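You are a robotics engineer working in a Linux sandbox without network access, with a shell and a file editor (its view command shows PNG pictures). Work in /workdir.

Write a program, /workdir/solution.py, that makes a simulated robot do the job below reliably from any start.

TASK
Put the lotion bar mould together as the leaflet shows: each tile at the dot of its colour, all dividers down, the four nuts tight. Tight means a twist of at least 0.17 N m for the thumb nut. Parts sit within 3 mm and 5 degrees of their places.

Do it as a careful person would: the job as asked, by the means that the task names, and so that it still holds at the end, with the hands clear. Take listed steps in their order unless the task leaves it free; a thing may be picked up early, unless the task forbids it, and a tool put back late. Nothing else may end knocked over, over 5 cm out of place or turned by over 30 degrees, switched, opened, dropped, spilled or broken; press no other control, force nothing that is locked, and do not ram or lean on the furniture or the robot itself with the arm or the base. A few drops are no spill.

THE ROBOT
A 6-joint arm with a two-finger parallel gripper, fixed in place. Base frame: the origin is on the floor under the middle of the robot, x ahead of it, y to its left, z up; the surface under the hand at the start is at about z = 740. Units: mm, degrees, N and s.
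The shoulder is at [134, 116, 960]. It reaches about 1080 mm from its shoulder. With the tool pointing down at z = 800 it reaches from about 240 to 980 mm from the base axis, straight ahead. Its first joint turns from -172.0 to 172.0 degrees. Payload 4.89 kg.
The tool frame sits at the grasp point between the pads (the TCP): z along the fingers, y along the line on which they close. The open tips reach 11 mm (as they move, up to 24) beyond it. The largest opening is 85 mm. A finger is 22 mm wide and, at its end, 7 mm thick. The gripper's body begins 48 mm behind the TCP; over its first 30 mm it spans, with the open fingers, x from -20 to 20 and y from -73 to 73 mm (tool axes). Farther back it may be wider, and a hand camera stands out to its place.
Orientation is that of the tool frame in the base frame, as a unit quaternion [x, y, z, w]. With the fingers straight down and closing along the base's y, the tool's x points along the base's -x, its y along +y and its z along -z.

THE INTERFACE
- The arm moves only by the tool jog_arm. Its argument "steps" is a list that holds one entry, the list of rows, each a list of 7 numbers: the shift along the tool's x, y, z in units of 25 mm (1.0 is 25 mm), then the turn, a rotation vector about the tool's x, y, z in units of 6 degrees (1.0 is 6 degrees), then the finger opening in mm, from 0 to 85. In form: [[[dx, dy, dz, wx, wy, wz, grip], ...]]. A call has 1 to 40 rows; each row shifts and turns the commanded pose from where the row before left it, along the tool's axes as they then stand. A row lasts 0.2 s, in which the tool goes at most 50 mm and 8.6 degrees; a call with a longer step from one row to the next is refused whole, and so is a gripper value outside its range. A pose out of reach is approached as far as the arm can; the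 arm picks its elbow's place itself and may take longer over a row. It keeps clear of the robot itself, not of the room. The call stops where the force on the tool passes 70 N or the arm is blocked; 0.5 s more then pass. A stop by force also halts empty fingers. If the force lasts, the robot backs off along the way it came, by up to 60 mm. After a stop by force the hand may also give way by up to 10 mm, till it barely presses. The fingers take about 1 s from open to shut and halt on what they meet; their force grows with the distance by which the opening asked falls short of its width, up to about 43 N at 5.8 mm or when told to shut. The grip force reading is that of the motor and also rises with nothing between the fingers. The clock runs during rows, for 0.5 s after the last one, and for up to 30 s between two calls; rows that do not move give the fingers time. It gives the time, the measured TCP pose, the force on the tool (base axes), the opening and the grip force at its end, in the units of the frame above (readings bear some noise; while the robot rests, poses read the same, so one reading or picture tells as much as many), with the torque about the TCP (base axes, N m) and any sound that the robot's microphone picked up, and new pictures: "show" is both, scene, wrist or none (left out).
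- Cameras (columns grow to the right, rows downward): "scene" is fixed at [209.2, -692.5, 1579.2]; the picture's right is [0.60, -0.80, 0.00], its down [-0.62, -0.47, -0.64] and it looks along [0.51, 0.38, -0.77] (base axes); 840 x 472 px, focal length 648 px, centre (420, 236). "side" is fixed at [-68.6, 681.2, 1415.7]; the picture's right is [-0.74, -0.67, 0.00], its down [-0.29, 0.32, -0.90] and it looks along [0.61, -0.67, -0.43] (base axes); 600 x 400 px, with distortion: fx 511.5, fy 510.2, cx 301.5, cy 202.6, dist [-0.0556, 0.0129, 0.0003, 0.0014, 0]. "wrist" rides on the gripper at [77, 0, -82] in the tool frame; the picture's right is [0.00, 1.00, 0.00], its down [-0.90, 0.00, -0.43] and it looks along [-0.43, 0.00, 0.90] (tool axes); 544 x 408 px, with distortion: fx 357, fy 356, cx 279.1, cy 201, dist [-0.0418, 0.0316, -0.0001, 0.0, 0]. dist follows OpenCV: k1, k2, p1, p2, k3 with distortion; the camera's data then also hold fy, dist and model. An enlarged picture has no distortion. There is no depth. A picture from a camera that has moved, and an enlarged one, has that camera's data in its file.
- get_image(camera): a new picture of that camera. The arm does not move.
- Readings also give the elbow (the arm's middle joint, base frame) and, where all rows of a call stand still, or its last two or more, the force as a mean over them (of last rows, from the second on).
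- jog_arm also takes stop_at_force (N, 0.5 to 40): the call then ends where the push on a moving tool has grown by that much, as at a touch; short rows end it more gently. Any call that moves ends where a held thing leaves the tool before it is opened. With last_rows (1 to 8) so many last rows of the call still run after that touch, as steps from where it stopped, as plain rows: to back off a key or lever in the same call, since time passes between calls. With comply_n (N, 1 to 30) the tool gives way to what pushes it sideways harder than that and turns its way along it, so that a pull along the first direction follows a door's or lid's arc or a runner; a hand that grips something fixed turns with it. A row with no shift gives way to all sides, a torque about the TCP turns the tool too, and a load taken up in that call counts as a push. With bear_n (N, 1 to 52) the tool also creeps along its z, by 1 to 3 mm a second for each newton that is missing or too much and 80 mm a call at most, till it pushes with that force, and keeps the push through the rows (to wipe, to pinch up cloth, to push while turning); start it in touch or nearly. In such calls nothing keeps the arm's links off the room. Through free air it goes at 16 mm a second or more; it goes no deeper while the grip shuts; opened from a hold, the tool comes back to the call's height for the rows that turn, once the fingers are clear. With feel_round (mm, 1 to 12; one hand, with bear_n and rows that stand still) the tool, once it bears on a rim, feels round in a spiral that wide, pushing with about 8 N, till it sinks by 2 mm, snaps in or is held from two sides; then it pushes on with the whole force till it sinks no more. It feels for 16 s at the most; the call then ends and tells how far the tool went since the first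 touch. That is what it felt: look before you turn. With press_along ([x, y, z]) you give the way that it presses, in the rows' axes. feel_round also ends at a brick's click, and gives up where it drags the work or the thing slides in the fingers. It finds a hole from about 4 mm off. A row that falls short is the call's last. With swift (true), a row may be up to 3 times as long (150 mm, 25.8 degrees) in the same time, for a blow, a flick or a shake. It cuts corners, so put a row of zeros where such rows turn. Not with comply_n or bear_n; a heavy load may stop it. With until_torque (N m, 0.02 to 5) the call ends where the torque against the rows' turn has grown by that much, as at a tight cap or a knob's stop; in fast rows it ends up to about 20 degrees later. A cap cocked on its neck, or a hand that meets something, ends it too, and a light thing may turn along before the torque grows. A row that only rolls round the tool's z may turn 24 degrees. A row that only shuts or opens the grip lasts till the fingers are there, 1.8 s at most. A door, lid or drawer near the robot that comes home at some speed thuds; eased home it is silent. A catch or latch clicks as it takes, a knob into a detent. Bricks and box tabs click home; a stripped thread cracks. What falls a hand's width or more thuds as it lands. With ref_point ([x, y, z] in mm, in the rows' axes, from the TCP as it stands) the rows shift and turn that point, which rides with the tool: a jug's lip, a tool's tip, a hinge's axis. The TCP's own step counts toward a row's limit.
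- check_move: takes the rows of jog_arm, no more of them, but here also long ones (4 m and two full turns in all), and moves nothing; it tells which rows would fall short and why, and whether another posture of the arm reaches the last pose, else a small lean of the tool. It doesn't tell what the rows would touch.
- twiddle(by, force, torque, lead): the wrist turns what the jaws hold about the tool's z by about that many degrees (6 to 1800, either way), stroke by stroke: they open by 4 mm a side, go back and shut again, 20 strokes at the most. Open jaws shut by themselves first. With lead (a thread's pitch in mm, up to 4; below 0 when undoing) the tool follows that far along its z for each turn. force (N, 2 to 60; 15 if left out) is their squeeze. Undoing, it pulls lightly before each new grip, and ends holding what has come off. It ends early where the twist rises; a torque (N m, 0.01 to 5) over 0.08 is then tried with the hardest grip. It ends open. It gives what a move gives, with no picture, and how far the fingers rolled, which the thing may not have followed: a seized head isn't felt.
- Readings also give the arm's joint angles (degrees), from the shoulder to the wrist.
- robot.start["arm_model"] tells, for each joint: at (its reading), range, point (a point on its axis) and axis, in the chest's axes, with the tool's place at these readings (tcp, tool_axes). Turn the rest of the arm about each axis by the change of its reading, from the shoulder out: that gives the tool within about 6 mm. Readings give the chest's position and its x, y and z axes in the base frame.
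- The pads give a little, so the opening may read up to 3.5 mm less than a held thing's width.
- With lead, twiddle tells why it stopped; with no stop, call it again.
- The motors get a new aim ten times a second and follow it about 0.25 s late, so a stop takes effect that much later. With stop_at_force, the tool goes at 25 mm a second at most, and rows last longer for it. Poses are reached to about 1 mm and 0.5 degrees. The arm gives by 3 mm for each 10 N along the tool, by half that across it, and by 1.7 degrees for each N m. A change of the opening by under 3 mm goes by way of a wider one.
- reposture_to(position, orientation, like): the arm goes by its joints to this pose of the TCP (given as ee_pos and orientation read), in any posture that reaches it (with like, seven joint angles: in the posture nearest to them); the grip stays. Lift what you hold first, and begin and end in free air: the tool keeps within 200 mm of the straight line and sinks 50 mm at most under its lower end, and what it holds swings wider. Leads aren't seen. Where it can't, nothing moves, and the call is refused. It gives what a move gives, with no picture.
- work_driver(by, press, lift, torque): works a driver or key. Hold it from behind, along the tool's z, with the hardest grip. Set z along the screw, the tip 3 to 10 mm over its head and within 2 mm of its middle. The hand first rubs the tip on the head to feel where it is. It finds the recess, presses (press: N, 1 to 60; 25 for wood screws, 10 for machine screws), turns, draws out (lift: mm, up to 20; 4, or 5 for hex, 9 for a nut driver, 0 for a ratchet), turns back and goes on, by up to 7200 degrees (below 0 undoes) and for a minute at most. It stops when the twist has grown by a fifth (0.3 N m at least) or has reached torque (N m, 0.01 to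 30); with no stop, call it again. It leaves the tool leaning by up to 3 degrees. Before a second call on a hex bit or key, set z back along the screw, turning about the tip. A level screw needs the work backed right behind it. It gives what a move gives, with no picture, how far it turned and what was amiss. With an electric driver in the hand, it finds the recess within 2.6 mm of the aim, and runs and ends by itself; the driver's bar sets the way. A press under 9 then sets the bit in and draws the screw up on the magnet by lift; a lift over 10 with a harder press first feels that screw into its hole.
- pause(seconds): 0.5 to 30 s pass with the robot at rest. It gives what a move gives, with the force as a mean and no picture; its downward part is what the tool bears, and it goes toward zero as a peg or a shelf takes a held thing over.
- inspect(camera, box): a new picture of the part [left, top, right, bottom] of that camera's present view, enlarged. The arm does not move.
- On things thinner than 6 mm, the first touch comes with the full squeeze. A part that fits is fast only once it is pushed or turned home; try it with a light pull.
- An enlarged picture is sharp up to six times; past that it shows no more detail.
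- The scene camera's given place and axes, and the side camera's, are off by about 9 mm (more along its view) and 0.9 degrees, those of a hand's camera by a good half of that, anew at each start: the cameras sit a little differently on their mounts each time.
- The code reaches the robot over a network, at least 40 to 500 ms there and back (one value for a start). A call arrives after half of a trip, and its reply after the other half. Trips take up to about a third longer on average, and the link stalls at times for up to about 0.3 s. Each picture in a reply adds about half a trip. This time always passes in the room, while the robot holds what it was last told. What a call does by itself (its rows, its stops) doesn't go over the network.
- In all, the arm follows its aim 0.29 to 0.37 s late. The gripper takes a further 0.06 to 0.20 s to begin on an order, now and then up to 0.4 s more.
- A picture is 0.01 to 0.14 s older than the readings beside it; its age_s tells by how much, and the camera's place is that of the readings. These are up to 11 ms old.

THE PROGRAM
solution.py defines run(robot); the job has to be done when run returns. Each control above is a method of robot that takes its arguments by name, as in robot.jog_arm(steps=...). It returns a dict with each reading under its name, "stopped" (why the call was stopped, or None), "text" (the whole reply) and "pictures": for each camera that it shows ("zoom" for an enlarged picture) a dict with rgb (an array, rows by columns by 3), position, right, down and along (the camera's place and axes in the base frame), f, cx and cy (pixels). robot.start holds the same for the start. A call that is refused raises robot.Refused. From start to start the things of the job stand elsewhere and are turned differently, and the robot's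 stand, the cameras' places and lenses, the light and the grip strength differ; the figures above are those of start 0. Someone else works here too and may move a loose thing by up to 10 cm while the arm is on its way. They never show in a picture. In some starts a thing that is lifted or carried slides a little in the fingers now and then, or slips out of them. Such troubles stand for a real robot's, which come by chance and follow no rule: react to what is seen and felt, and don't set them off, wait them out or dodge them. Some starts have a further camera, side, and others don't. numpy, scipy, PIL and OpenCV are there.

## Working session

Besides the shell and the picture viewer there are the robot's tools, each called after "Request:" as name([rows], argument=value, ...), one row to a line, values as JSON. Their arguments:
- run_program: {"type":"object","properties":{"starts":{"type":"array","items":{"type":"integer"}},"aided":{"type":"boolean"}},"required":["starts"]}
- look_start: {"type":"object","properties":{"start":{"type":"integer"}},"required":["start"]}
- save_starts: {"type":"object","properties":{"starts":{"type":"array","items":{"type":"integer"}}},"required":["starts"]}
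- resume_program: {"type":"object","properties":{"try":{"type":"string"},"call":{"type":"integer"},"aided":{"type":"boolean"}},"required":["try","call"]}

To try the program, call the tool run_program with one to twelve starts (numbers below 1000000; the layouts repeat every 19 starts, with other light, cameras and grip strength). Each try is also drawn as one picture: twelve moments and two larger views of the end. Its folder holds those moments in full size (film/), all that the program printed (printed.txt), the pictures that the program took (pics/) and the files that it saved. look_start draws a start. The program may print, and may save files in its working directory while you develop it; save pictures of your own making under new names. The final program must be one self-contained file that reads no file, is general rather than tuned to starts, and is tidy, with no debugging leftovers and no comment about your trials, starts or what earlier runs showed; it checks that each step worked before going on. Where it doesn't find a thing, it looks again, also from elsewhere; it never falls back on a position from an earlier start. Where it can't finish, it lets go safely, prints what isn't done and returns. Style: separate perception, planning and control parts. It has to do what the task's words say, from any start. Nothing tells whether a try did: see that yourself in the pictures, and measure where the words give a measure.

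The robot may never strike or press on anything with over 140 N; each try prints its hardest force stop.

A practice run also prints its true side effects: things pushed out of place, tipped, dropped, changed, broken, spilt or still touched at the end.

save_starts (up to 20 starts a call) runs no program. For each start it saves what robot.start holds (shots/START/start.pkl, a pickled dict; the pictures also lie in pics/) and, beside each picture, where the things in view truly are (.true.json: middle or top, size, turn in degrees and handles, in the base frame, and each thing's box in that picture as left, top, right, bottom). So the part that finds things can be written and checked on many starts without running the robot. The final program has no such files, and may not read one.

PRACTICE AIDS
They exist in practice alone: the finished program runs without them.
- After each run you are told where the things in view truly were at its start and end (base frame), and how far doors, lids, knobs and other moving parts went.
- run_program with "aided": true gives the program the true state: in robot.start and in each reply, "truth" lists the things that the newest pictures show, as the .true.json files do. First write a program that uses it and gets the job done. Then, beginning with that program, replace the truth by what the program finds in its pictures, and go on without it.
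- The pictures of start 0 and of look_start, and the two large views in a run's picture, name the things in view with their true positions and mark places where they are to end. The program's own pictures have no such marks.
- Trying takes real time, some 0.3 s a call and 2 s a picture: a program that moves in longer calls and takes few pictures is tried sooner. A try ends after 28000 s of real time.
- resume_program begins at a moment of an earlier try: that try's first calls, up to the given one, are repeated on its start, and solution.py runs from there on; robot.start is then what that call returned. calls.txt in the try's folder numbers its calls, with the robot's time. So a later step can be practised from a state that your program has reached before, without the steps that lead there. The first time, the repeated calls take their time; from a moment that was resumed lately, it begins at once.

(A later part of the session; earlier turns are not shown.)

```bash
cd /workdir/dev; cat src/b_models.py src/a_geometry.py
```

```text
# ======================================================================================================
# Models: the hand, the mould and its parts
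# ======================================================================================================

class Solid:
    """A convex piece of a body."""

    def __init__(self, corners):
        self.corners = np.asarray(corners, float)
        hull = ConvexHull(self.corners)
        self.planes = np.unique(hull.equations.round(5), axis=0)
        self.edges = []
        for face, (vertices, neighbours) in enumerate(zip(hull.simplices, hull.neighbors)):
            for opposite, other in enumerate(neighbours):
                normals = hull.equations[[face, other], :3]
                if face < other and normals[0] @ normals[1] < 0.9995:
                    self.edges.append((*self.corners[np.delete(vertices, opposite)], normals))

    def distance(self, points):
        """Signed distance of points from the surface, somewhat short off edges and corners."""
        return (points @ self.planes[:, :3].T + self.planes[:, 3]).max(-1)

    def hides(self, points, eye, margin):
        """Whether the solid, grown by the margin, lies between each point and the eye."""
        near = points @ self.planes[:, :3].T + self.planes[:, 3] - margin
        far = self.planes[:, :3] @ eye + self.planes[:, 3] - margin
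        crossing = near / np.where(near == far, 1e-9, near - far)
        enter = np.where(near > 0, np.where(far > 0, 2, crossing), 0).max(1)
        leave = np.where((near <= 0) & (far > 0), crossing, 1).min(1)
        return enter < leave


def box(xs, ys, zs):
    return Solid(list(itertools.product(xs, ys, zs)))


def lathe(profile, sides=24, at=(0, 0)):
    """A round solid from (radius, height) pairs."""
    angles = np.linspace(0, 2 * np.pi, sides, endpoint=False)
    return Solid([(at[0] + r * np.cos(a), at[1] + r * np.sin(a), z) for r, z in profile for a in angles])


class Shape:
    """A body made of convex solids, with points along its edges."""

    def __init__(self, solids, spacing=2.5):
        self.solids = solids
        self.corners = np.vstack([solid.corners for solid in solids])
        self.radius = np.linalg.norm(self.corners, axis=1).max()
        self.hull = Solid(self.corners)
        points, tangents, normals = [], [], []
        for solid in solids:
            for start, end, pair in solid.edges:
                length = np.linalg.norm(end - start)
                if length < 1.4:
                    continue
                count = max(int(round(length / (spacing if length > 8 else 1.6))), 1)
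                shares = (np.arange(count) + 1) / (count + 1)
                along = start + shares[:, None] * (end - start)
                for other in solids:
                    along = along if other is solid else along[other.distance(along) > 0.01]
                points += list(along)
                tangents += [(end - start) / length] * len(along)
                normals += [pair] * len(along)
        self.points, self.tangents, self.normals = np.array(points), np.array(tangents), np.array(normals)
        self.sharp = np.einsum('ni,ni->n', self.normals[:, 0], self.normals[:, 1]) < 0.8

    def bottom(self, frame):
        return apply(frame, self.corners)[:, 2].min()


def rest_on(shape, rotation, x, y, level):
    """The pose in which a shape, turned as given, stands on a level."""
    return shift(x, y, level - shape.bottom(rotation)) @ rotation


@dataclass(eq=False)
class Grip:
    """Two faces to hold a part by: the axis across them, their distance, and points that they cover."""
    axis: np.ndarray
    width: float
    faces: np.ndarray
    ample: int


def grip(axis, width, first, second, ample):
    """A grip along the x, y or z axis (0, 1, 2), on faces that span two ranges of the other axes."""
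    grid = np.array(list(itertools.product(*(np.arange(low, high + 0.1, 1.0) for low, high in (first, second)))))
    return Grip(np.eye(3)[axis], width, np.insert(grid, axis, 0, axis=1), ample)


@dataclass(eq=False)
class Kind:
    """A sort of part. It is upright with its z axis up, and it is fitted by its first grip, along y."""
    name: str
    shape: Shape
    symmetries: list
    rests: list         # the directions that can point up, each with the quarter turns from there to upright
    grips: list
    entry: float        # how far above its seat it first meets the mould
    leeway: float       # how far above its seat it may be let go, to slide home by itself
    count: int          # how many of one colour the mould takes

    def rest_of(self, frame):
        """The nearest way of resting: its tilt from there, its quarter turns from upright, its up direction."""
        return min(((angle(frame[:3, :3] @ symmetry[:3, :3] @ up, Z), turns, symmetry[:3, :3] @ up)
                    for up, turns in self.rests for symmetry in self.symmetries), key=lambda rest: rest[0])

    def nearest(self, frame, reference):
        """Of the poses that look like this one, the one turned least from the reference."""
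        return max((frame @ symmetry for symmetry in self.symmetries),
                   key=lambda twin: np.sum(twin[:3, :3] * reference[:3, :3]))

    def orientations(self):
        """For each way of resting, the distinct ways of being turned about the vertical."""
        groups = []
        for up, _ in self.rests:
            fold = sum(np.allclose(symmetry[:3, :3] @ up, up) for symmetry in self.symmetries)
            groups.append([turn(Z, yaw) @ swing(up, Z) for yaw in np.arange(0, 360 / fold, 10 if fold < 3 else 360)])
        return groups


TABLE_HEIGHT = 740.0
MAT_THICKNESS = 9.0
CAMERA = pose(Rotation.from_matrix(np.array([[0, 1, 0], [-0.9032, 0, -0.4293], [-0.4293, 0, 0.9032]]).T).as_matrix(),
              (77, 0, -82))
HAND = [box((-20, 20), (-45, 45), (-95, -48)), lathe([(40, -300), (40, -78)], 8),
        box((30, 97), (-15, 15), (-118, -76)), box((-55, -30), (-22, 22), (-120, -79))]
LINK = lathe([(50, -0.5), (50, 0.5)], 8)
TABLE_TOP = box((-3000, 3000), (-3000, 3000), (0, TABLE_HEIGHT))

# The mould's frame lies in the middle of the plate's top, with x across the plate, away from the dots.
PLATE = box((-68, 68), (-125, 125), (-8, 0))
PITCH = 37.0
DOT_RADIUS = 6.5
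DOTS = np.array([[-59.0, PITCH * k, 0] for k in range(-2, 3)])
DOT = lathe([(DOT_RADIUS + 1, -0.1), (DOT_RADIUS + 1, 0)], 12)
HUES = {'yellow': 47, 'green': 115, 'blue': 216, 'purple': 270, 'pink': 343}
STUDS = [(-39.0, -109.0), (39.0, -109.0), (39.0, 109.0), (-39.0, 109.0)]
FITTINGS = ([lathe([(3, 0), (3, 44)], 8, stud) for stud in STUDS]
            + [box((-14.5, 14.5), (y - 4, y + 4), (0, 4.5)) for y in DOTS[:, 1]])
GROOVES = PITCH * (np.arange(6) - 2.5)
WALL_OFFSET = 38.0
RACK = [box(xs, ys, (-23.2, -12)) for xs in ((-28, -10), (10, 28)) for ys in ((-12, -2.8), (2.8, 12))]


def wall_shape():
    teeth = np.concatenate([[-120], np.add.outer(GROOVES, [-3.1, 3.1]).ravel(), [120]]).reshape(-1, 2)
    height = (-16.25, 16.25)
    return Shape([box((-120, 120), (-10, 5.1), height)] + [box(xs, (5.1, 10), height) for xs in teeth], spacing=5)


def divider_shape():
    outline = [(32.35, -23.2), (32.35, 9.2), (18, 23.2)]
    return Shape([Solid([(side * x, y, z) for x, z in outline for side in (-1, 1) for y in (-2.4, 2.4)])])


def nut_shape():
    return Shape([lathe([(7.5, -12.7), (7.5, 0.9)]), lathe([(12.5, 0.9), (12.5, 11.6), (11.6, 12.7)])])


SAME = [pose()]
ANY_ROTATION = [pose(rotation) for rotation in Rotation.random(600, 0).as_matrix()]
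TILE = Kind('tile', Shape([box((-15.3, 15.3), (-27, 27), (-5.2, 5.2))]), SAME + [turn(Z, 180)],
            [(Z, 0), (X, 1), (Y, 1), (-Z, 2)],
            [grip(1, 54.0, (-15, 15), (-5, 5), 170), grip(0, 30.6, (-15, 15), (-5, 5), 170)], 5.0, 2.0, 1)
WALL = Kind('wall', wall_shape(), SAME + [turn(Y, 180)], [(Z, 0), (X, 1), (Y, 2), (-Y, 2)],
            [grip(1, 20.0, (-90, 90), (-16, 16), 350), grip(2, 32.5, (-90, 90), (-10, 10), 300)], 44.0, 8.0, 2)
DIVIDER = Kind('divider', divider_shape(), SAME + [turn(Z, 180)], [(Z, 0), (X, 1), (Y, 1), (-Z, 2)],
               [grip(1, 5.0, (-18, 18), (-23, 23), 500), grip(0, 64.7, (-2, 2), (-23, 9), 40),
                grip(2, 46.4, (-18, 18), (-2, 2), 80)], 32.5, 22.0, 6)
NUT = Kind('nut', nut_shape(), [turn(Z, yaw) for yaw in range(0, 360, 15)], [(Z, 0), (X, 1), (-Z, 2)],
           [grip(1, 25.0, (-4, 4), (1, 11), 80)], 11.5, 2.0, 4)
COLOURS = {colour: [TILE] for colour in HUES} | {'yellow': [TILE, NUT], 'brown': [WALL], 'white': [DIVIDER]}


@dataclass(eq=False)
class Part:
    kind: Kind
    colour: str
    frame: np.ndarray
    seated: bool = False
    sureness: float = 1.0

    @property
    def place(self):
        return self.frame[:3, 3]


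def tip_reach(opening):
    """How far the finger tips stand out beyond the TCP."""
    link = 57.15
    return 24 - link + np.sqrt(link ** 2 - (opening / 2 - 6.2) ** 2)


@functools.lru_cache(maxsize=None)
def finger_solids(opening):
    """Pad, finger back and links of both fingers, in the tool frame."""
    tip, half, solids = tip_reach(opening), opening / 2, []
    for side in (-1, 1):
        links = [(half + 1, tip - 38), (half + 14, tip - 33), (half + 31, tip - 42), (half + 33, tip - 52),
                 (max(half + 28, 62), -72), (44, -95), (6, -76)]
        solids += [box((-11, 11), (side * half, side * (half + 7)), (tip - 38, tip)),
                   box((-11, 11), (side * (half + 7), side * (half + 13.5)), (tip - 38, tip - 6)),
                   Solid([(x, side * y, z) for x in (-19, 19) for y, z in links])]
    return solids


"""Assemble the lotion bar mould in the leaflet's order: tiles, walls, dividers, nuts.

Units are mm, degrees and N. A pose is a 4 x 4 matrix, in the robot's base frame unless named otherwise.
"""
import contextlib
import functools
import itertools
import re
from dataclasses import dataclass

import cv2
import numpy as np
from scipy import ndimage
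from scipy.optimize import least_squares
from scipy.spatial import ConvexHull, QhullError
from scipy.spatial.transform import Rotation

# ======================================================================================================
# Geometry
# ======================================================================================================

X, Y, Z = np.eye(3)


class Trouble(Exception):
    """A step did not work out."""


class NoWay(Trouble):
    """No pose or path was found for a step; nothing has been touched."""


SETBACKS = (Trouble, ValueError, cv2.error, QhullError)


def pose(rotation=None, position=(0, 0, 0)):
    matrix = np.eye(4)
    if rotation is not None:
        matrix[:3, :3] = rotation
    matrix[:3, 3] = position
    return matrix


def shift(x, y, z):
    return pose(position=(x, y, z))


def turn(axis, degrees):
    return pose(cv2.Rodrigues(np.radians(degrees) * np.asarray(axis, float))[0])


def twist(vector):
    """The pose of a shift (mm) followed by a rotation vector (degrees)."""
    return pose(cv2.Rodrigues(np.radians(vector[3:6]))[0], vector[:3])


def inverse(matrix):
    return pose(matrix[:3, :3].T, -matrix[:3, :3].T @ matrix[:3, 3])


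def apply(matrix, points):
    return np.asarray(points, float) @ matrix[:3, :3].T + matrix[:3, 3]


def unit(vector):
    vector = np.asarray(vector, float)
    return vector / np.maximum(np.linalg.norm(vector, axis=-1, keepdims=True), 1e-12)


def rotation_vector(matrix):
    return Rotation.from_matrix(matrix[:3, :3]).as_rotvec(degrees=True)


def difference(first, second):
    """Distance and angle between two poses."""
    step = inverse(first) @ second
    return np.linalg.norm(step[:3, 3]), np.linalg.norm(rotation_vector(step))


def between(first, second, share):
    rotation = first[:3, :3] @ turn(rotation_vector(inverse(first) @ second), share)[:3, :3]
    return pose(rotation, first[:3, 3] + share * (second[:3, 3] - first[:3, 3]))


def angle(first, second):
    return np.degrees(np.arccos(np.clip(unit(first) @ unit(second), -1, 1)))


def wrap(degrees):
    return (degrees + 180) % 360 - 180


def heading(vector):
    return np.degrees(np.arctan2(vector[1], vector[0]))


def swing(source, goal):
    """The least rotation that takes one direction to another."""
    axis = np.cross(source, goal)
    if np.linalg.norm(axis) < 1e-6:
        axis = np.cross(source, np.eye(3)[np.argmin(np.abs(source))])
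    return turn(unit(axis), angle(source, goal))


def downward(yaw, pitch=0.0):
    """Tool orientation: fingers down, camera toward the robot at yaw 0; positive pitch draws the tips back."""
    return turn(Z, yaw) @ turn(Y, 180 + pitch)
```

```bash
cd /workdir/dev; cat src/d_planning.py src/e_control.py
```

```text
# ======================================================================================================
# Planning
# ======================================================================================================

@dataclass(eq=False)
class Seat:
    """Where a part belongs, in the mould's frame, and the part that has been put there."""
    name: str
    kind: Kind
    colour: str
    frame: np.ndarray
    part: Part = None


def leaflet_steps(colours):
    """The seats in the leaflet's order, given the colours of the dots."""
    tiles = [Seat(f'{colour} tile', TILE, colour, shift(0, dot[1], 5.2) @ turn(Z, 90)) for colour, dot in zip(colours, DOTS)]
    walls = [Seat(f'{name} wall', WALL, 'brown', shift(side * WALL_OFFSET, 0, 16.25) @ turn(Z, side * 90))
             for name, side in (('far', 1), ('near', -1))]
    dividers = [Seat(f'divider {number + 1}', DIVIDER, 'white', shift(0, y, 23.2)) for number, y in enumerate(GROOVES)]
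    nuts = [Seat(f'nut {number + 1}', NUT, 'yellow', shift(*stud, 45.2)) for number, stud in enumerate(STUDS)]
    return tiles + walls + dividers + nuts


class Kinematics:
    """The arm's joint angles and links for given tool poses, in the posture that it starts in."""
    LOW = np.array([-150, -85, 14, -55, 32, -163])
    HIGH = np.array([150, 100, 155, 260, 148, 163])

    def __init__(self, start):
        model = start['arm_model']
        points = np.add(model['point'], start['chest position'])
        tcp, across, along = np.add(model['tcp'], start['chest position']), unit(model['axis'][1]), unit(model['axis'][6])
        self.base, self.hand = points[0] * [1, 1, 0], (tcp - points[5]) @ along
        centre = tcp - self.hand * along
        plane = np.array([points[1], points[3], points[4], centre]) - self.base
        self.offset, plane = plane[3] @ across, plane @ np.array([np.cross(across, Z), Z]).T
        self.shoulder = plane[0]
        self.upper, self.fore, self.link = np.linalg.norm(np.diff(plane, axis=0), axis=1)

    def solve(self, tools):
        """The joint angles, and the places of the elbow and of the three wrist joints."""
        along = tools[..., :3, 2]
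        centre = tools[..., :3, 3] - self.hand * along
        x, y = np.moveaxis(centre - self.base, -1, 0)[:2]
        swivel = np.arctan2(y, x) - np.arcsin(np.minimum(self.offset / np.hypot(x, y), 1))
        ahead = np.stack([np.cos(swivel), np.sin(swivel), 0 * swivel], -1)
        across = np.cross(Z, ahead)
        out = unit(np.cross(along, across))
        corner = centre - self.link * out
        reach, rise = np.sum((corner - self.base) * ahead, -1) - self.shoulder[0], corner[..., 2] - self.shoulder[1]
        cosine = (reach ** 2 + rise ** 2 - self.upper ** 2 - self.fore ** 2) / (2 * self.upper * self.fore)
        bend = np.arccos(np.clip(cosine, -1, 1))
        lift = np.arctan2(reach, rise) - np.arctan2(self.fore * np.sin(bend), self.upper + self.fore * np.cos(bend))
        pitch = lift + bend + np.arctan2(out[..., 2], np.sum(out * ahead, -1))
        roll = np.arctan2(np.sum(out * tools[..., :3, 1], -1), -np.sum(out * tools[..., :3, 0], -1))
        joints = np.degrees(np.stack([swivel, lift, bend, pitch, np.arccos(np.sum(along * across, -1)), roll], -1))
        elbow = (self.base + ahead * (self.shoulder[0] + self.upper * np.sin(lift))[..., None]
                 + Z * (self.shoulder[1] + self.upper * np.cos(lift))[..., None])
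        return joints, (elbow, corner - self.offset * across, corner, centre)

    def strain(self, tools, joints=slice(6)):
        """How near the joints are to their limits: 0 well within them, above 1 beyond them."""
        angles = self.solve(tools)[0]
        return (1 - np.minimum(angles - self.LOW, self.HIGH - angles) / 30)[..., joints].max(-1).clip(0)

    def interpolate(self, start, goal):
        """Poses along the straight line between two, on which the last joint keeps within its range."""
        rolls = self.solve(np.array([start, goal]))[0][:, 5]
        tilt = rotation_vector(swing(start[:3, 2], goal[:3, 2]))
        count = int(max(difference(start, goal)[0] / 43, np.linalg.norm(tilt) / 5, abs(rolls[1] - rolls[0]) / 14)) + 1
        poses = []
        for share in np.arange(1, count) / count:
            tool = pose((turn(tilt, share) @ start)[:3, :3], between(start, goal, share)[:3, 3])
            poses.append(tool @ turn(Z, np.interp(share, (0, 1), rolls) - self.solve(tool)[0][5]))
        return poses + [goal]


class Piece:
    """A solid at its place, maybe swept along a line, and the distance that it has to keep from others."""

    def __init__(self, solid, frame=pose(), margin=0.0, sweep=None):
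        self.corners, self.directions = apply(frame, solid.corners), frame[:3, :3].T
        if sweep is not None:
            self.corners = np.vstack([self.corners, self.corners + sweep])
            self.directions = np.vstack([self.directions, sweep])
        self.normals, self.margin = solid.planes[:, :3] @ frame[:3, :3].T, margin
        self.bounds = np.array([self.corners.min(0) - margin, self.corners.max(0) + margin])

    def gap(self, other):
        """The widest slab that parts two pieces, less their margins."""
        directions = np.vstack([self.directions, other.directions])
        first, second = (directions[index] for index in np.triu_indices(len(directions), 1))
        crossed = first[:, [1, 2, 0]] * second[:, [2, 0, 1]] - first[:, [2, 0, 1]] * second[:, [1, 2, 0]]
        axes = unit(np.vstack([self.normals, other.normals, crossed[np.abs(crossed).max(1) > 1e-6]])).T
        own, theirs = self.corners @ axes, other.corners @ axes
        return np.maximum(own.min(0) - theirs.max(0), theirs.min(0) - own.max(0)).max() - self.margin - other.margin


class Room:
    """The obstacles that the scene holds, but for one part."""

    def __init__(self, scene=None, part=None, pieces=(), berth=10.0):
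        self.pieces = [*pieces]
        if scene:
            table = scene.table
            self.pieces += [Piece(solid, margin=-1.0) for solid in [TABLE_TOP, *table.mats]]
            self.pieces += [Piece(solid, margin=berth) for solid in table.leaflets + table.fences]
            self.pieces += [Piece(solid, scene.mould) for solid in [PLATE, *FITTINGS]]
            self.pieces += [Piece(solid, rack) for rack in scene.racks for solid in RACK]
            self.pieces += [Piece(other.kind.shape.hull, other.frame) for other in scene.parts if other is not part]
        self.bounds = np.array([piece.bounds for piece in self.pieces]).reshape(-1, 2, 3)

    def admits(self, pieces):
        for piece in pieces:
            near = np.all((self.bounds[:, 0] < piece.bounds[1]) & (self.bounds[:, 1] > piece.bounds[0]), 1)
            if any(piece.gap(self.pieces[index]) < 0 for index in np.nonzero(near)[0]):
                return False
        return True


@dataclass(eq=False)
class Hold:
    """A part in the fingers: its pose in the tool's frame, and its width between the pads."""
    part: Part
    frame: np.ndarray
    width: float

    def tool_for(self, frame):
        return frame @ inverse(self.frame)


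@dataclass
class Transfer:
    """How to take a part, and where it is to go."""
    hold: Hold
    opening: float
    goal: np.ndarray


@functools.lru_cache(maxsize=None)
def grasps(kind):
    """Every way to hold a kind of part: the tool's pose in the part's frame, the width, and what speaks against it."""
    found = []
    for number, each in enumerate(kind.grips):
        for side, roll in itertools.product((1, -1), range(0, 360, 15)):
            rotation = swing(Y, side * each.axis) @ turn(Y, roll)
            across, along = (each.faces @ rotation[:3, [0, 2]]).T
            for offset in np.array([0, 3, -3, 6, -6, 10, -10, 16, -16, 24, -24, 35, -35, 50, -50]):
                depths = np.sort(along[np.abs(across - offset) <= 11])
                for tip in depths[0] + np.arange(3, 29, 1.0) if len(depths) else []:
                    share = np.searchsorted(depths, tip + 0.01) / each.ample
                    if share > 0.4:
                        cost = 1 - min(share, 1) + 0.003 * (tip - depths[0]) + 0.006 * abs(offset) + 0.1 * number
                        found.append((rotation @ shift(offset, 0, tip - tip_reach(each.width)), each.width, cost))
                    if share > 1.25:
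                        break
    return tuple(np.array(column) for column in zip(*found))


class Planner:
    """Finds poses and paths that the arm can take without touching anything."""
    APPROACH = 50.0
    LIFT = 80.0
    STEEPEST = 56.0
    SAG = 12.0          # how far a part may slide down between the fingers on its way
    RELEASE = (3.0,)    # how far each finger opens to let go

    def __init__(self, kinematics, scene=None):
        self.kinematics, self.scene = kinematics, scene

    def body(self, tool, opening, sweep=None, spare=0.0):
        """The pieces of the hand and of the arm behind it."""
        pieces = [Piece(solid, tool, spare + (4 if index % 3 == 2 else 1.4), sweep)
                  for index, solid in enumerate(finger_solids(round(opening)))]
        pieces += [Piece(solid, tool, spare + 5, sweep) for solid in HAND]
        for start, end in itertools.pairwise(self.kinematics.solve(tool)[1]):
            stretch = np.diag([1, 1, np.linalg.norm(end - start) + 100, 1])
            pieces.append(Piece(LINK, shift(*(start + end) / 2) @ swing(Z, end - start) @ stretch, spare + 12, sweep))
        return pieces

    def free(self, room, tool, opening, sweep=None, spare=0.0):
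        ends = np.array([tool, tool if sweep is None else shift(*sweep) @ tool])
        return self.kinematics.strain(ends).max() <= 1 and room.admits(self.body(tool, opening, sweep, spare))

    def raised(self, tool, height):
        """A pose brought up to a height, or as near to that as the arm reaches."""
        tools = np.array([shift(0, 0, lift) @ tool for lift in np.linspace(0, max(height - tool[2, 3], 0), 12)])
        return tools[max(np.nonzero(self.kinematics.strain(tools, slice(5)) <= 1.1)[0], default=-1)]

    def routes(self, start, goal, opening, hold=None):
        """Paths that go up, across as low as is safe, and down. Each is a list of legs, which are lists of poses."""
        room = Room(self.scene, hold and hold.part, berth=0.0)

        def passable(tool, sweep=None, spare=8.0):
            load = [Piece(hold.part.kind.shape.hull, shift(0, 0, -sag) @ tool @ hold.frame, spare + 1, sweep)
                    for sag in ((0, self.SAG) if hold else ())]
            return self.kinematics.strain(tool, slice(5)) <= 1.1 and room.admits(self.body(tool, opening, sweep, spare) + load)

        lowest, middle = min(start[2, 3], goal[2, 3]), (start[:3, 3] + goal[:3, 3]) * [0.5, 0.5, 0]
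        hubs = [unit(middle) * radius for radius in (620, 480)]
        choices = [[]] + [[pose(start[:3, :3], hub), pose(goal[:3, :3], hub)] for hub in hubs]
        choices += [[shift(*hub) @ downward(heading(hub))] for hub in hubs]
        for height, vias in sorted(itertools.product(lowest + np.cumsum(np.arange(0, 90, 8)), choices),
                                   key=lambda choice: choice[0] + 40 * bool(choice[1])):
            stops = [self.raised(stop, height) for stop in (start, *vias, goal)]
            if not passable(stops[0]) or not passable(stops[-1]) or not passable(goal, stops[-1][:3, 3] - goal[:3, 3], 0.0):
                continue
            legs = [self.kinematics.interpolate(*pair) for pair in itertools.pairwise(stops)]
            if all(passable(tool, (before - tool)[:3, 3]) for before, tool in itertools.pairwise(sum(legs, stops[:1]))):
                yield [stops[:1], *legs, [goal]]

    def viewpoints(self, place, distance, yaw=0.0):
        """Tool poses from which the hand camera sees a place well, the steepest views first."""
        room, bearing = Room(self.scene), heading(place)
        for pitch, aside in sorted(itertools.product((15, 0, -15, -30), (0, 40, -40, 80, -80)),
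                                   key=lambda view: abs(view[1]) / 3 - view[0]):
            tool = looking_at(place, distance, bearing + yaw + aside, pitch)
            if np.linalg.norm(apply(tool, -250 * Z)[:2]) > 240 and self.free(room, tool, 85, spare=15):
                yield tool

    def stereo(self, place, distance, yaw=0.0):
        """Two tool poses that see a place from different sides."""
        tools = list(self.viewpoints(place, distance, yaw))
        if not tools:
            raise NoWay('there is no room to look at a part')
        sights = [apply(tool, CAMERA[:3, 3]) - place for tool in tools]
        merits = [min(angle(sight, sights[0]), 36) - 0.3 * number for number, sight in enumerate(sights)]
        return [tools[int(np.argmax(merits))], tools[0]]

    def handy(self, tools, widths, floor):
        """The cost of each tool pose, infinite where it is too steep, too low, too cramped or out of reach."""
        lean = np.degrees(np.arccos(np.clip(-tools[:, 2, 2], -1, 1)))
        tips = tools[:, 2, 3] + tools[:, 2, 2] * tip_reach(widths)
        height = tips - 11 * np.abs(tools[:, 2, 0]) - (widths / 2 + 7) * np.abs(tools[:, 2, 1]) - floor
        costs = np.full(len(tools), np.inf)
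        fair = (lean < self.STEEPEST) & (np.abs(tools[:, 2, 1]) < 0.55) & (height > 0.45)
        joints, links = self.kinematics.solve(tools[fair])
        links = np.array([*links, tools[fair, :3, 3] - 100 * tools[fair, :3, 2]])
        room = np.min([solid.distance(links).min(0) for solid in self.scene.table.leaflets + self.scene.table.fences], 0)
        strain = np.maximum(self.kinematics.strain(tools[fair]), self.kinematics.strain(shift(0, 0, self.LIFT) @ tools[fair]))
        costs[fair] = np.where((strain > 1) | (room < 60), np.inf, 0.1 * strain ** 2 + lean[fair] / 200
                               + np.abs(joints[:, 5]) / 9000 + 0.2 * ramp(room, 110, 60) + 0.4 * (height[fair] < 1.6))
        return costs

    def opening_for(self, room, hold, tool, gaps):
        """The widest of some openings with which the fingers can come to a part or leave it; None if none does."""
        back = -self.APPROACH * tool[:3, 2]
        if self.free(room, tool, hold.width, self.LIFT * Z):
            for opening in np.minimum(hold.width + 2 * np.array(gaps), 85):
                if self.free(room, tool, opening, back):
                    return opening
        return None

    def transfers(self, part, goals, tries=2500):
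        """Ways to take a part and bring it to one of some poses, the best first."""
        kind, room = part.kind, Room(self.scene, part)
        frames, widths, costs = grasps(kind)
        twins = kind.symmetries if kind is NUT else SAME
        goals = [goal @ twin for goal in goals for twin in kind.symmetries[::6 if kind is NUT else 1]]
        picks = costs + [self.handy(part.frame @ twin @ frames, widths, kind.shape.bottom(part.frame)) for twin in twins]
        fair = np.nonzero(picks.min(0) < np.inf)[0]
        places = [self.handy(goal @ frames[fair], widths[fair], kind.shape.bottom(goal)) for goal in goals]
        totals = picks[:, None, fair] + np.array(places)
        openings, order = {}, np.argsort(totals, None)[:np.isfinite(totals).sum()]
        for twin, goal, index in zip(*np.unravel_index(order[:40 * tries], totals.shape)):
            if len(openings) > tries:
                return
            if not openings.get((twin, index), True):
                continue
            hold = Hold(part, inverse(twins[twin] @ frames[fair[index]]), widths[fair[index]])
            if (twin, index) not in openings:
                fits = Room(pieces=[Piece(kind.shape.hull, hold.frame)]).admits(Piece(solid, margin=3) for solid in HAND)
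                openings[twin, index] = fits and self.opening_for(room, hold, hold.tool_for(part.frame), (9, 6, 3.5))
            frame = goals[goal] @ inverse(twins[twin])
            if not openings[twin, index]:
                continue
            if self.opening_for(room, hold, hold.tool_for(frame), self.RELEASE):
                yield Transfer(hold, openings[twin, index], frame)
            else:
                tries -= 1

    def clearings(self, part, up):
        """For some places on the bare table, the handiest first, the poses in which a part has room all round."""
        table, shape = self.scene.table, part.kind.shape
        room = Room(pieces=Room(self.scene, part).pieces[1:])
        places, used = table.cells[::10, ::10].reshape(-1, 3), []
        places = places[table.outline.distance(places) < -90]
        handiest = unit(self.scene.mould[:3, 3] * [1, 1, 0]) * 520
        for place in places[np.argsort(np.linalg.norm(places - handiest, axis=1))]:
            if any(np.linalg.norm(place - other) < 90 for other in used):
                continue
            goals = [rest_on(shape, turn(Z, yaw) @ swing(up, Z), *place) for yaw in range(0, 360, 30)]
            goals = [goal for goal in goals if room.admits([Piece(shape.hull, goal, 65)])
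                     and table.outline.distance(apply(goal, shape.corners)).max() < -50]
            if goals:
                used.append(place)
                yield goals

    def set_downs(self, hold):
        """Poses on the bare table in which a part can be let go as it is held."""
        kind, room = hold.part.kind, Room(self.scene, hold.part)
        for up, _ in kind.rests:
            for goals in itertools.islice(self.clearings(hold.part, up), 3):
                goals = [goal @ twin for goal in goals for twin in kind.symmetries]
                tools = np.array([hold.tool_for(goal) for goal in goals])
                costs = self.handy(tools, np.full(len(tools), hold.width), TABLE_HEIGHT)
                yield from (goals[index] for index in np.argsort(costs)[:np.isfinite(costs).sum()]
                            if self.opening_for(room, hold, tools[index], self.RELEASE))

    def removals(self, part):
        """Ways to take a part to the bare table, lying as it does."""
        for goals in itertools.islice(self.clearings(part, part.kind.rest_of(part.frame)[2]), 3):
            yield from self.transfers(part, goals)

    def neighbours(self, part):
        """The loose parts that may be in the way of taking one, the nearest first."""
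        piece = Piece(part.kind.shape.hull, part.frame)
        gaps = {other: piece.gap(Piece(other.kind.shape.hull, other.frame)) for other in self.scene.loose() if other is not part}
        return sorted((other for other in gaps if gaps[other] < 28), key=gaps.get)

    def detours(self, part, seat, most):
        """Ways to set a part down, at most so many quarter turns from upright, from where it can be taken further."""
        for up, turns in part.kind.rests:
            for goals in itertools.islice(self.clearings(part, up), 4 if turns <= most else 0):
                found = list(itertools.islice(self.transfers(part, goals), 4))
                if not found:
                    break
                yield from (transfer for transfer in found if self.leads_on(part, transfer.goal, seat, turns))

    def leads_on(self, part, frame, seat, turns):
        """Whether a part could be brought nearer to its seat from some pose."""
        before, part.frame = part.frame, frame
        try:
            return any(self.transfers(part, [seat])) or turns > 0 and any(self.detours(part, seat, turns - 1))
        finally:
            part.frame = before


def looking_at(place, distance, yaw, pitch, above=0.1):
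    """The tool pose that shows a place to the hand camera, a little above the picture's middle and the fingers."""
    tool = downward(yaw, pitch)
    camera = tool @ CAMERA
    return shift(*place - camera[:3, 3] - distance * unit(camera[:3, 2] - above * camera[:3, 1])) @ tool


# ======================================================================================================
# Control
# ======================================================================================================

class Arm:
    """Moves the tool and the fingers, and keeps track of where they are."""

    def __init__(self, robot):
        self.robot, self.reply = robot, robot.start
        self.bias = np.zeros(3)         # from the tool's reading to its place by the hand camera's data
        self.aim, self.grip = self.tool, 85.0

    @property
    def tool(self):
        return pose(Rotation.from_quat(self.reply['orientation']).as_matrix(), self.reply['ee_pos'] + self.bias)

    @property
    def width(self):
        return self.reply['gripper_width']

    @property
    def laden(self):
        """Whether the fingers are shut on something."""
        return self.grip == 0 and self.width > 2.5

    def call(self, name, **arguments):
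        try:
            return getattr(self.robot, name)(**arguments)
        except self.robot.Refused as refusal:
            raise Trouble(f'{name} was refused: {refusal}') from refusal

    def rows(self, poses):
        steps = [inverse(first) @ second for first, second in itertools.pairwise([self.aim, *poses])]
        return [[*map(float, step[:3, 3] / 25), *map(float, rotation_vector(step) / 6), float(self.grip)] for step in steps]

    def jog(self, poses, step=45.0, **options):
        """Go through some poses in steps of at most a given length. Returns why that ended early, or None."""
        path = []
        for first, second in itertools.pairwise([self.aim, *poses]):
            length, degrees = difference(first, second)
            count = int(max(length / step, degrees / 8.3)) + 1
            path += [between(first, second, share) for share in np.arange(1, count + 1) / count]
        for begin in range(0, len(path), 40):
            chunk = path[begin:begin + 40]
            self.reply = self.call('jog_arm', steps=[self.rows(chunk)], **options)
            stopped = self.reply['stopped'] or ('out of reach' if 'short by' in self.reply['text'] else None)
            log('    jog', len(chunk), chunk[-1][:3, 3].round(1), 'err', (self.tool - chunk[-1])[:3, 3].round(1), round(difference(self.tool, chunk[-1])[1], 1), 'F', self.reply['wrist_force'], 'w', self.width, 't', self.reply['time_s'], options or '', (stopped or '')[:110], [line[:200] for line in self.reply['text'].split('\n') if 'sound' in line or 'short' in line or 'went' in line] or '') #dbg
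            if stopped and 'as far along' in stopped and 'bear_n' not in options:
                way = unit(chunk[-1][:3, 3] - self.aim[:3, 3])
                self.aim = shift(*way * (way @ (self.tool - self.aim)[:3, 3])) @ self.aim
                return stopped
            if stopped or 'bear_n' in options:
                self.aim = self.tool
                return stopped
            self.aim = between(chunk[-1], self.tool, 0.2)
        return None

    def move(self, poses, step=45.0):
        """Go through some poses in free air and come to rest."""
        stopped = self.jog([*poses, poses[-1]], step)
        if stopped:
            raise Trouble(f'a move ended early: {stopped}')

    def can_follow(self, poses):
        stride = max(len(poses) // 30, 1) + 1
        reply = self.call('check_move', steps=[self.rows(poses[::-stride][::-1])])
        if 'would fall short' in reply: log('    check', reply['text'][:200]) #dbg
        return 'would fall short' not in reply

    def touch(self, goal, force, step):
        """Go straight toward a pose until something is felt. Returns whether something was."""
        stopped = self.jog([goal], step, stop_at_force=force)
        if stopped and 'force' not in stopped:
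            raise Trouble(f'a move ended early: {stopped}')
        return bool(stopped)

    def settle(self, goal):
        """Come to a pose closely. The joints stick a little, so only part of each error is corrected."""
        for _ in range(3):
            self.move([shift(0, 0, 3) @ goal, goal], 5.0)
            error = self.tool[:2, 3] - goal[:2, 3]
            self.aim = between(self.aim, self.tool, 0.4)
            if np.linalg.norm(error) < 0.7:
                break

    def bear(self, force, seconds, **options):
        """Push straight down with a given force."""
        down = [float(value) for value in -self.tool[2, :3]]
        self.jog([self.aim] * int(5 * seconds), bear_n=force, press_along=down, **options)

    def set_grip(self, opening):
        self.grip = opening
        self.jog([self.aim] * 2)

    def twiddle(self, degrees, torque):
        """Turn what is between the fingers, up to a torque. Returns the twist that ended this, or 0."""
        self.reply = self.call('twiddle', by=degrees, force=15, torque=torque, lead=float(np.sign(degrees)))
        self.aim, self.grip = self.tool, self.width
        log('    twiddle', self.tool[:3, 3].round(1), 'w', self.width, 't', self.reply['time_s'], self.reply['text'].split('\n')[12:]) #dbg
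        stopped = self.reply['stopped'] or ''
        slipped = re.search(r'at about (\d+\.\d+) N m', stopped)
        return torque if 'rose to the torque' in stopped else float(slipped[1]) if slipped else 0.0

    def picture(self, zoom=1.0):
        """A picture of the middle of the hand camera's view."""
        middle = np.array([272, 204])
        frame = [*map(float, middle - middle / zoom), *map(float, middle + middle / zoom)]
        return self.call('inspect', camera='wrist', box=frame)['pictures']['zoom']

    def correct(self, tool):
        """Take over the tool's place from a picture's data."""
        change = tool[:3, 3] - self.tool[:3, 3]
        self.bias, self.aim = self.bias + change, shift(*change) @ self.aim
```

```bash
cd /workdir/dev; cat lib.py rs.py vh.py dbg.py chaos.py build.sh
```

```text
import glob, json, os, sys, pickle
_src=''.join(open(f).read() for f in sorted(glob.glob('/workdir/dev/src/*.py')))
open('/tmp/lib_src.py','w').write(_src)
exec(compile(_src,'/tmp/lib_src.py','exec'))
np.set_printoptions(precision=2,suppress=True,linewidth=170,legacy='1.25'); VERBOSE=bool(os.environ.get('V'))
def pic(path):
    j=json.load(open(path+'.json')); j['rgb']=cv2.imread(path+'.png')[:,:,::-1].copy(); return j
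SURVEYS=sorted(glob.glob('/workdir/runs/00[67]_start*/'),key=lambda d:int(d.split('start')[1][:-1]))
from mont import mont
def overlay(view,items,reach=0.4,up=2,crop=None,gam=0.7):
    im=(255*np.clip(view.rgb[:,:,::-1],0,1)**gam).astype(np.uint8); im=cv2.resize(im,None,fx=up,fy=up,interpolation=cv2.INTER_CUBIC)
    allp=[]
    for it in items:
        shape,colour,frame=it[:3]; scr=list(it[3]) if len(it)>3 else []
        idx,out=visible_edges(view,shape,frame,[view.fingers()]+scr)
        if len(idx)<3: continue
        px,n,sc,off,st=edge_offsets(view,shape,frame,idx,out,colour,reach); allp.append(px)
        for p,nn,s,o,w in zip(px,n,sc,off,st):
            q=((p+0.5)*up-0.5); ok=w>0.3 and abs(o)<np.hypot(0.15*s,0.5)*2
            cv2.circle(im,tuple((q*16).astype(int)),16,(0,255,0) if ok else (0,0,255),-1,cv2.LINE_AA,4)
    if crop and allp:
        P=np.vstack(allp)*up; c=(P.min(0)+P.max(0))/2; h=max((np.ptp(P,axis=0)/[4,3]).max()*0.5*crop,20)
        im=cv2.getRectSubPix(im,(int(8*h),int(6*h)),tuple(map(float,c)))
    return im
def label(im,t,w=500):
    im=cv2.resize(im,(w,int(w*.75)),interpolation=cv2.INTER_AREA); cv2.putText(im,t,(3,14),0,0.45,(0,255,255),1); return im
"""rebuild the scene of a run at a picture"""
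from vh import *
KINDS={k.name:k for k in (TILE,WALL,DIVIDER,NUT)}
def survey_of(d):
    names=sorted(glob.glob(d+'/p[0-9]*.json'))
    first=next(i for i,n in enumerate(names) if 'mould' in json.load(open(n)))
    j=json.load(open(names[first+8]))
    views=[View(pic(n[:-5]),np.array(j['mount']),j['white'],85) for n in names[first-6:first]]
    return views,np.array(j['mould']),j['colours']
_T={}
def scene_at(d,p):
    d='/workdir/runs/'+d
    if d not in _T:
        views,mould,colours=survey_of(d); _T[d]=Table(views,mould)
    j=json.load(open(d+'/'+p+'.json'))
    s=Scene(_T[d],np.array(j['mould']),j['colours']); s.racks=[np.array(r) for r in j['racks']]
    s.parts=[Part(KINDS[k],c,np.array(f),se) for k,c,f,se in j['parts']]
    return s
def views_at(d,*ps): return [load('/workdir/runs/'+d+'/'+p)[1] for p in ps]
import sys
from lib import *
def load(path):
    j=pic(path); v=View(j,np.array(j['mount']),j['white'],j['w']); return j,v
if __name__=='__main__':
    ims=[]
    for a in sys.argv[2:]:
        j,v=load('/workdir/runs/'+a)
        im=(255*np.clip(v.raw[:,:,::-1],0,1)**0.8).astype(np.uint8)
        ims.append(label(im,a,640))
    while len(ims)%2: ims.append(ims[0]*0)
    cv2.imwrite(sys.argv[1],np.vstack([np.hstack(ims[i:i+2]) for i in range(0,len(ims),2)]))


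import json, pickle, time, traceback
np.set_printoptions(precision=2, suppress=True, linewidth=250, legacy='1.25')
_N = [0]
def log(*a):
    with open('log.txt', 'a') as f: print(*a, file=f)
def keep(picture, scout):
    _N[0] += 1; name = 'p%03d' % _N[0]
    cv2.imwrite(name + '.png', np.ascontiguousarray(picture['rgb'][:, :, ::-1]))
    d = {k: (v.tolist() if hasattr(v, 'tolist') else v) for k, v in picture.items() if k != 'rgb'}
    s = scout.scene
    d.update(w=scout.arm.width, mount=scout.mount.tolist(), white=list(map(float, scout.white)))
    if s: d.update(mould=s.mould.tolist(), colours=s.colours, racks=[r.tolist() for r in s.racks], parts=[(p.kind.name, p.colour, p.frame.tolist(), bool(p.seated)) for p in s.parts])
    d['truth'] = _T[0]
    json.dump(d, open(name + '.json', 'w')); log('   ', name, 'bias', scout.arm.bias.round(2))
_run = run
def run(robot):
    t = time.time()
    try: _run(robot)
    except Exception: log(traceback.format_exc()); print(traceback.format_exc()[-700:])
    log('wall time', round(time.time() - t), 'cpu', round(time.process_time()))
VERBOSE = False
_T = [None]
_call = Arm.call
def call(self, name, **a):
    r = _call(self, name, **a)
    if name == 'inspect': _T[0] = json.loads(json.dumps(r.get('truth'), default=lambda o: o.tolist()))
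    return r
Arm.call = call

_rng = np.random.default_rng()
_P = {'tile': 0.4, 'wall': 0.5, 'divider': 0.4, 'nut': 0.4}
_seen, _armed = set(), [False]
_carry, _move, _fill = Assembler.carry, Arm.move, Assembler.fill
def fill_(self, seat):
    _armed[0] = seat.name not in _seen and _rng.random() < _P[seat.kind.name]
    _seen.add(seat.name)
    _fill(self, seat)
def move(self, poses, step=45.0):
    if step != 23.0 or not _armed[0]:
        return _move(self, poses, step)
    _armed[0] = False
    path = []
    for first, second in itertools.pairwise([self.aim, *poses]):
        count = int(difference(first, second)[0] / 23) + 1
        path += [between(first, second, share) for share in np.arange(1, count + 1) / count]
    far = [k for k, p in enumerate(path) if np.linalg.norm(p[:2, 3] - path[0][:2, 3]) > 15]
    k = int(_rng.integers(far[0] if far else 0, len(path)))
    tilt = _rng.uniform(0, 25) * (_rng.random() < 0.5) * (abs(self.width - 20) > 2)
    end = shift(0, 0, tilt * 0.8) @ path[k]
    end = pose((turn(apply(turn(Z, _rng.uniform(0, 360)), X), tilt) @ end)[:3, :3], end[:3, 3])
    self.jog(path[:k + 1] + [end], 23.0)
    log('CHAOS drop at', self.tool[:3, 3].round(), 'tilt', round(tilt))
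    self.set_grip(min(self.width + 8, 85.0))
    self.set_grip(0.0)
    raise Trouble('chaos')
Assembler.fill, Arm.move = fill_, move
#!/bin/sh
cd /workdir/dev
if [ "$1" = final ]; then cat src/*.py | grep -v '#dbg$' > ../solution.py; elif [ "$1" = chaos ]; then cat src/*.py dbg.py chaos.py > ../solution.py; else cat src/*.py dbg.py > ../solution.py; fi
python3 -m py_compile ../solution.py && rm -rf ../__pycache__ && wc -l ../solution.py
```

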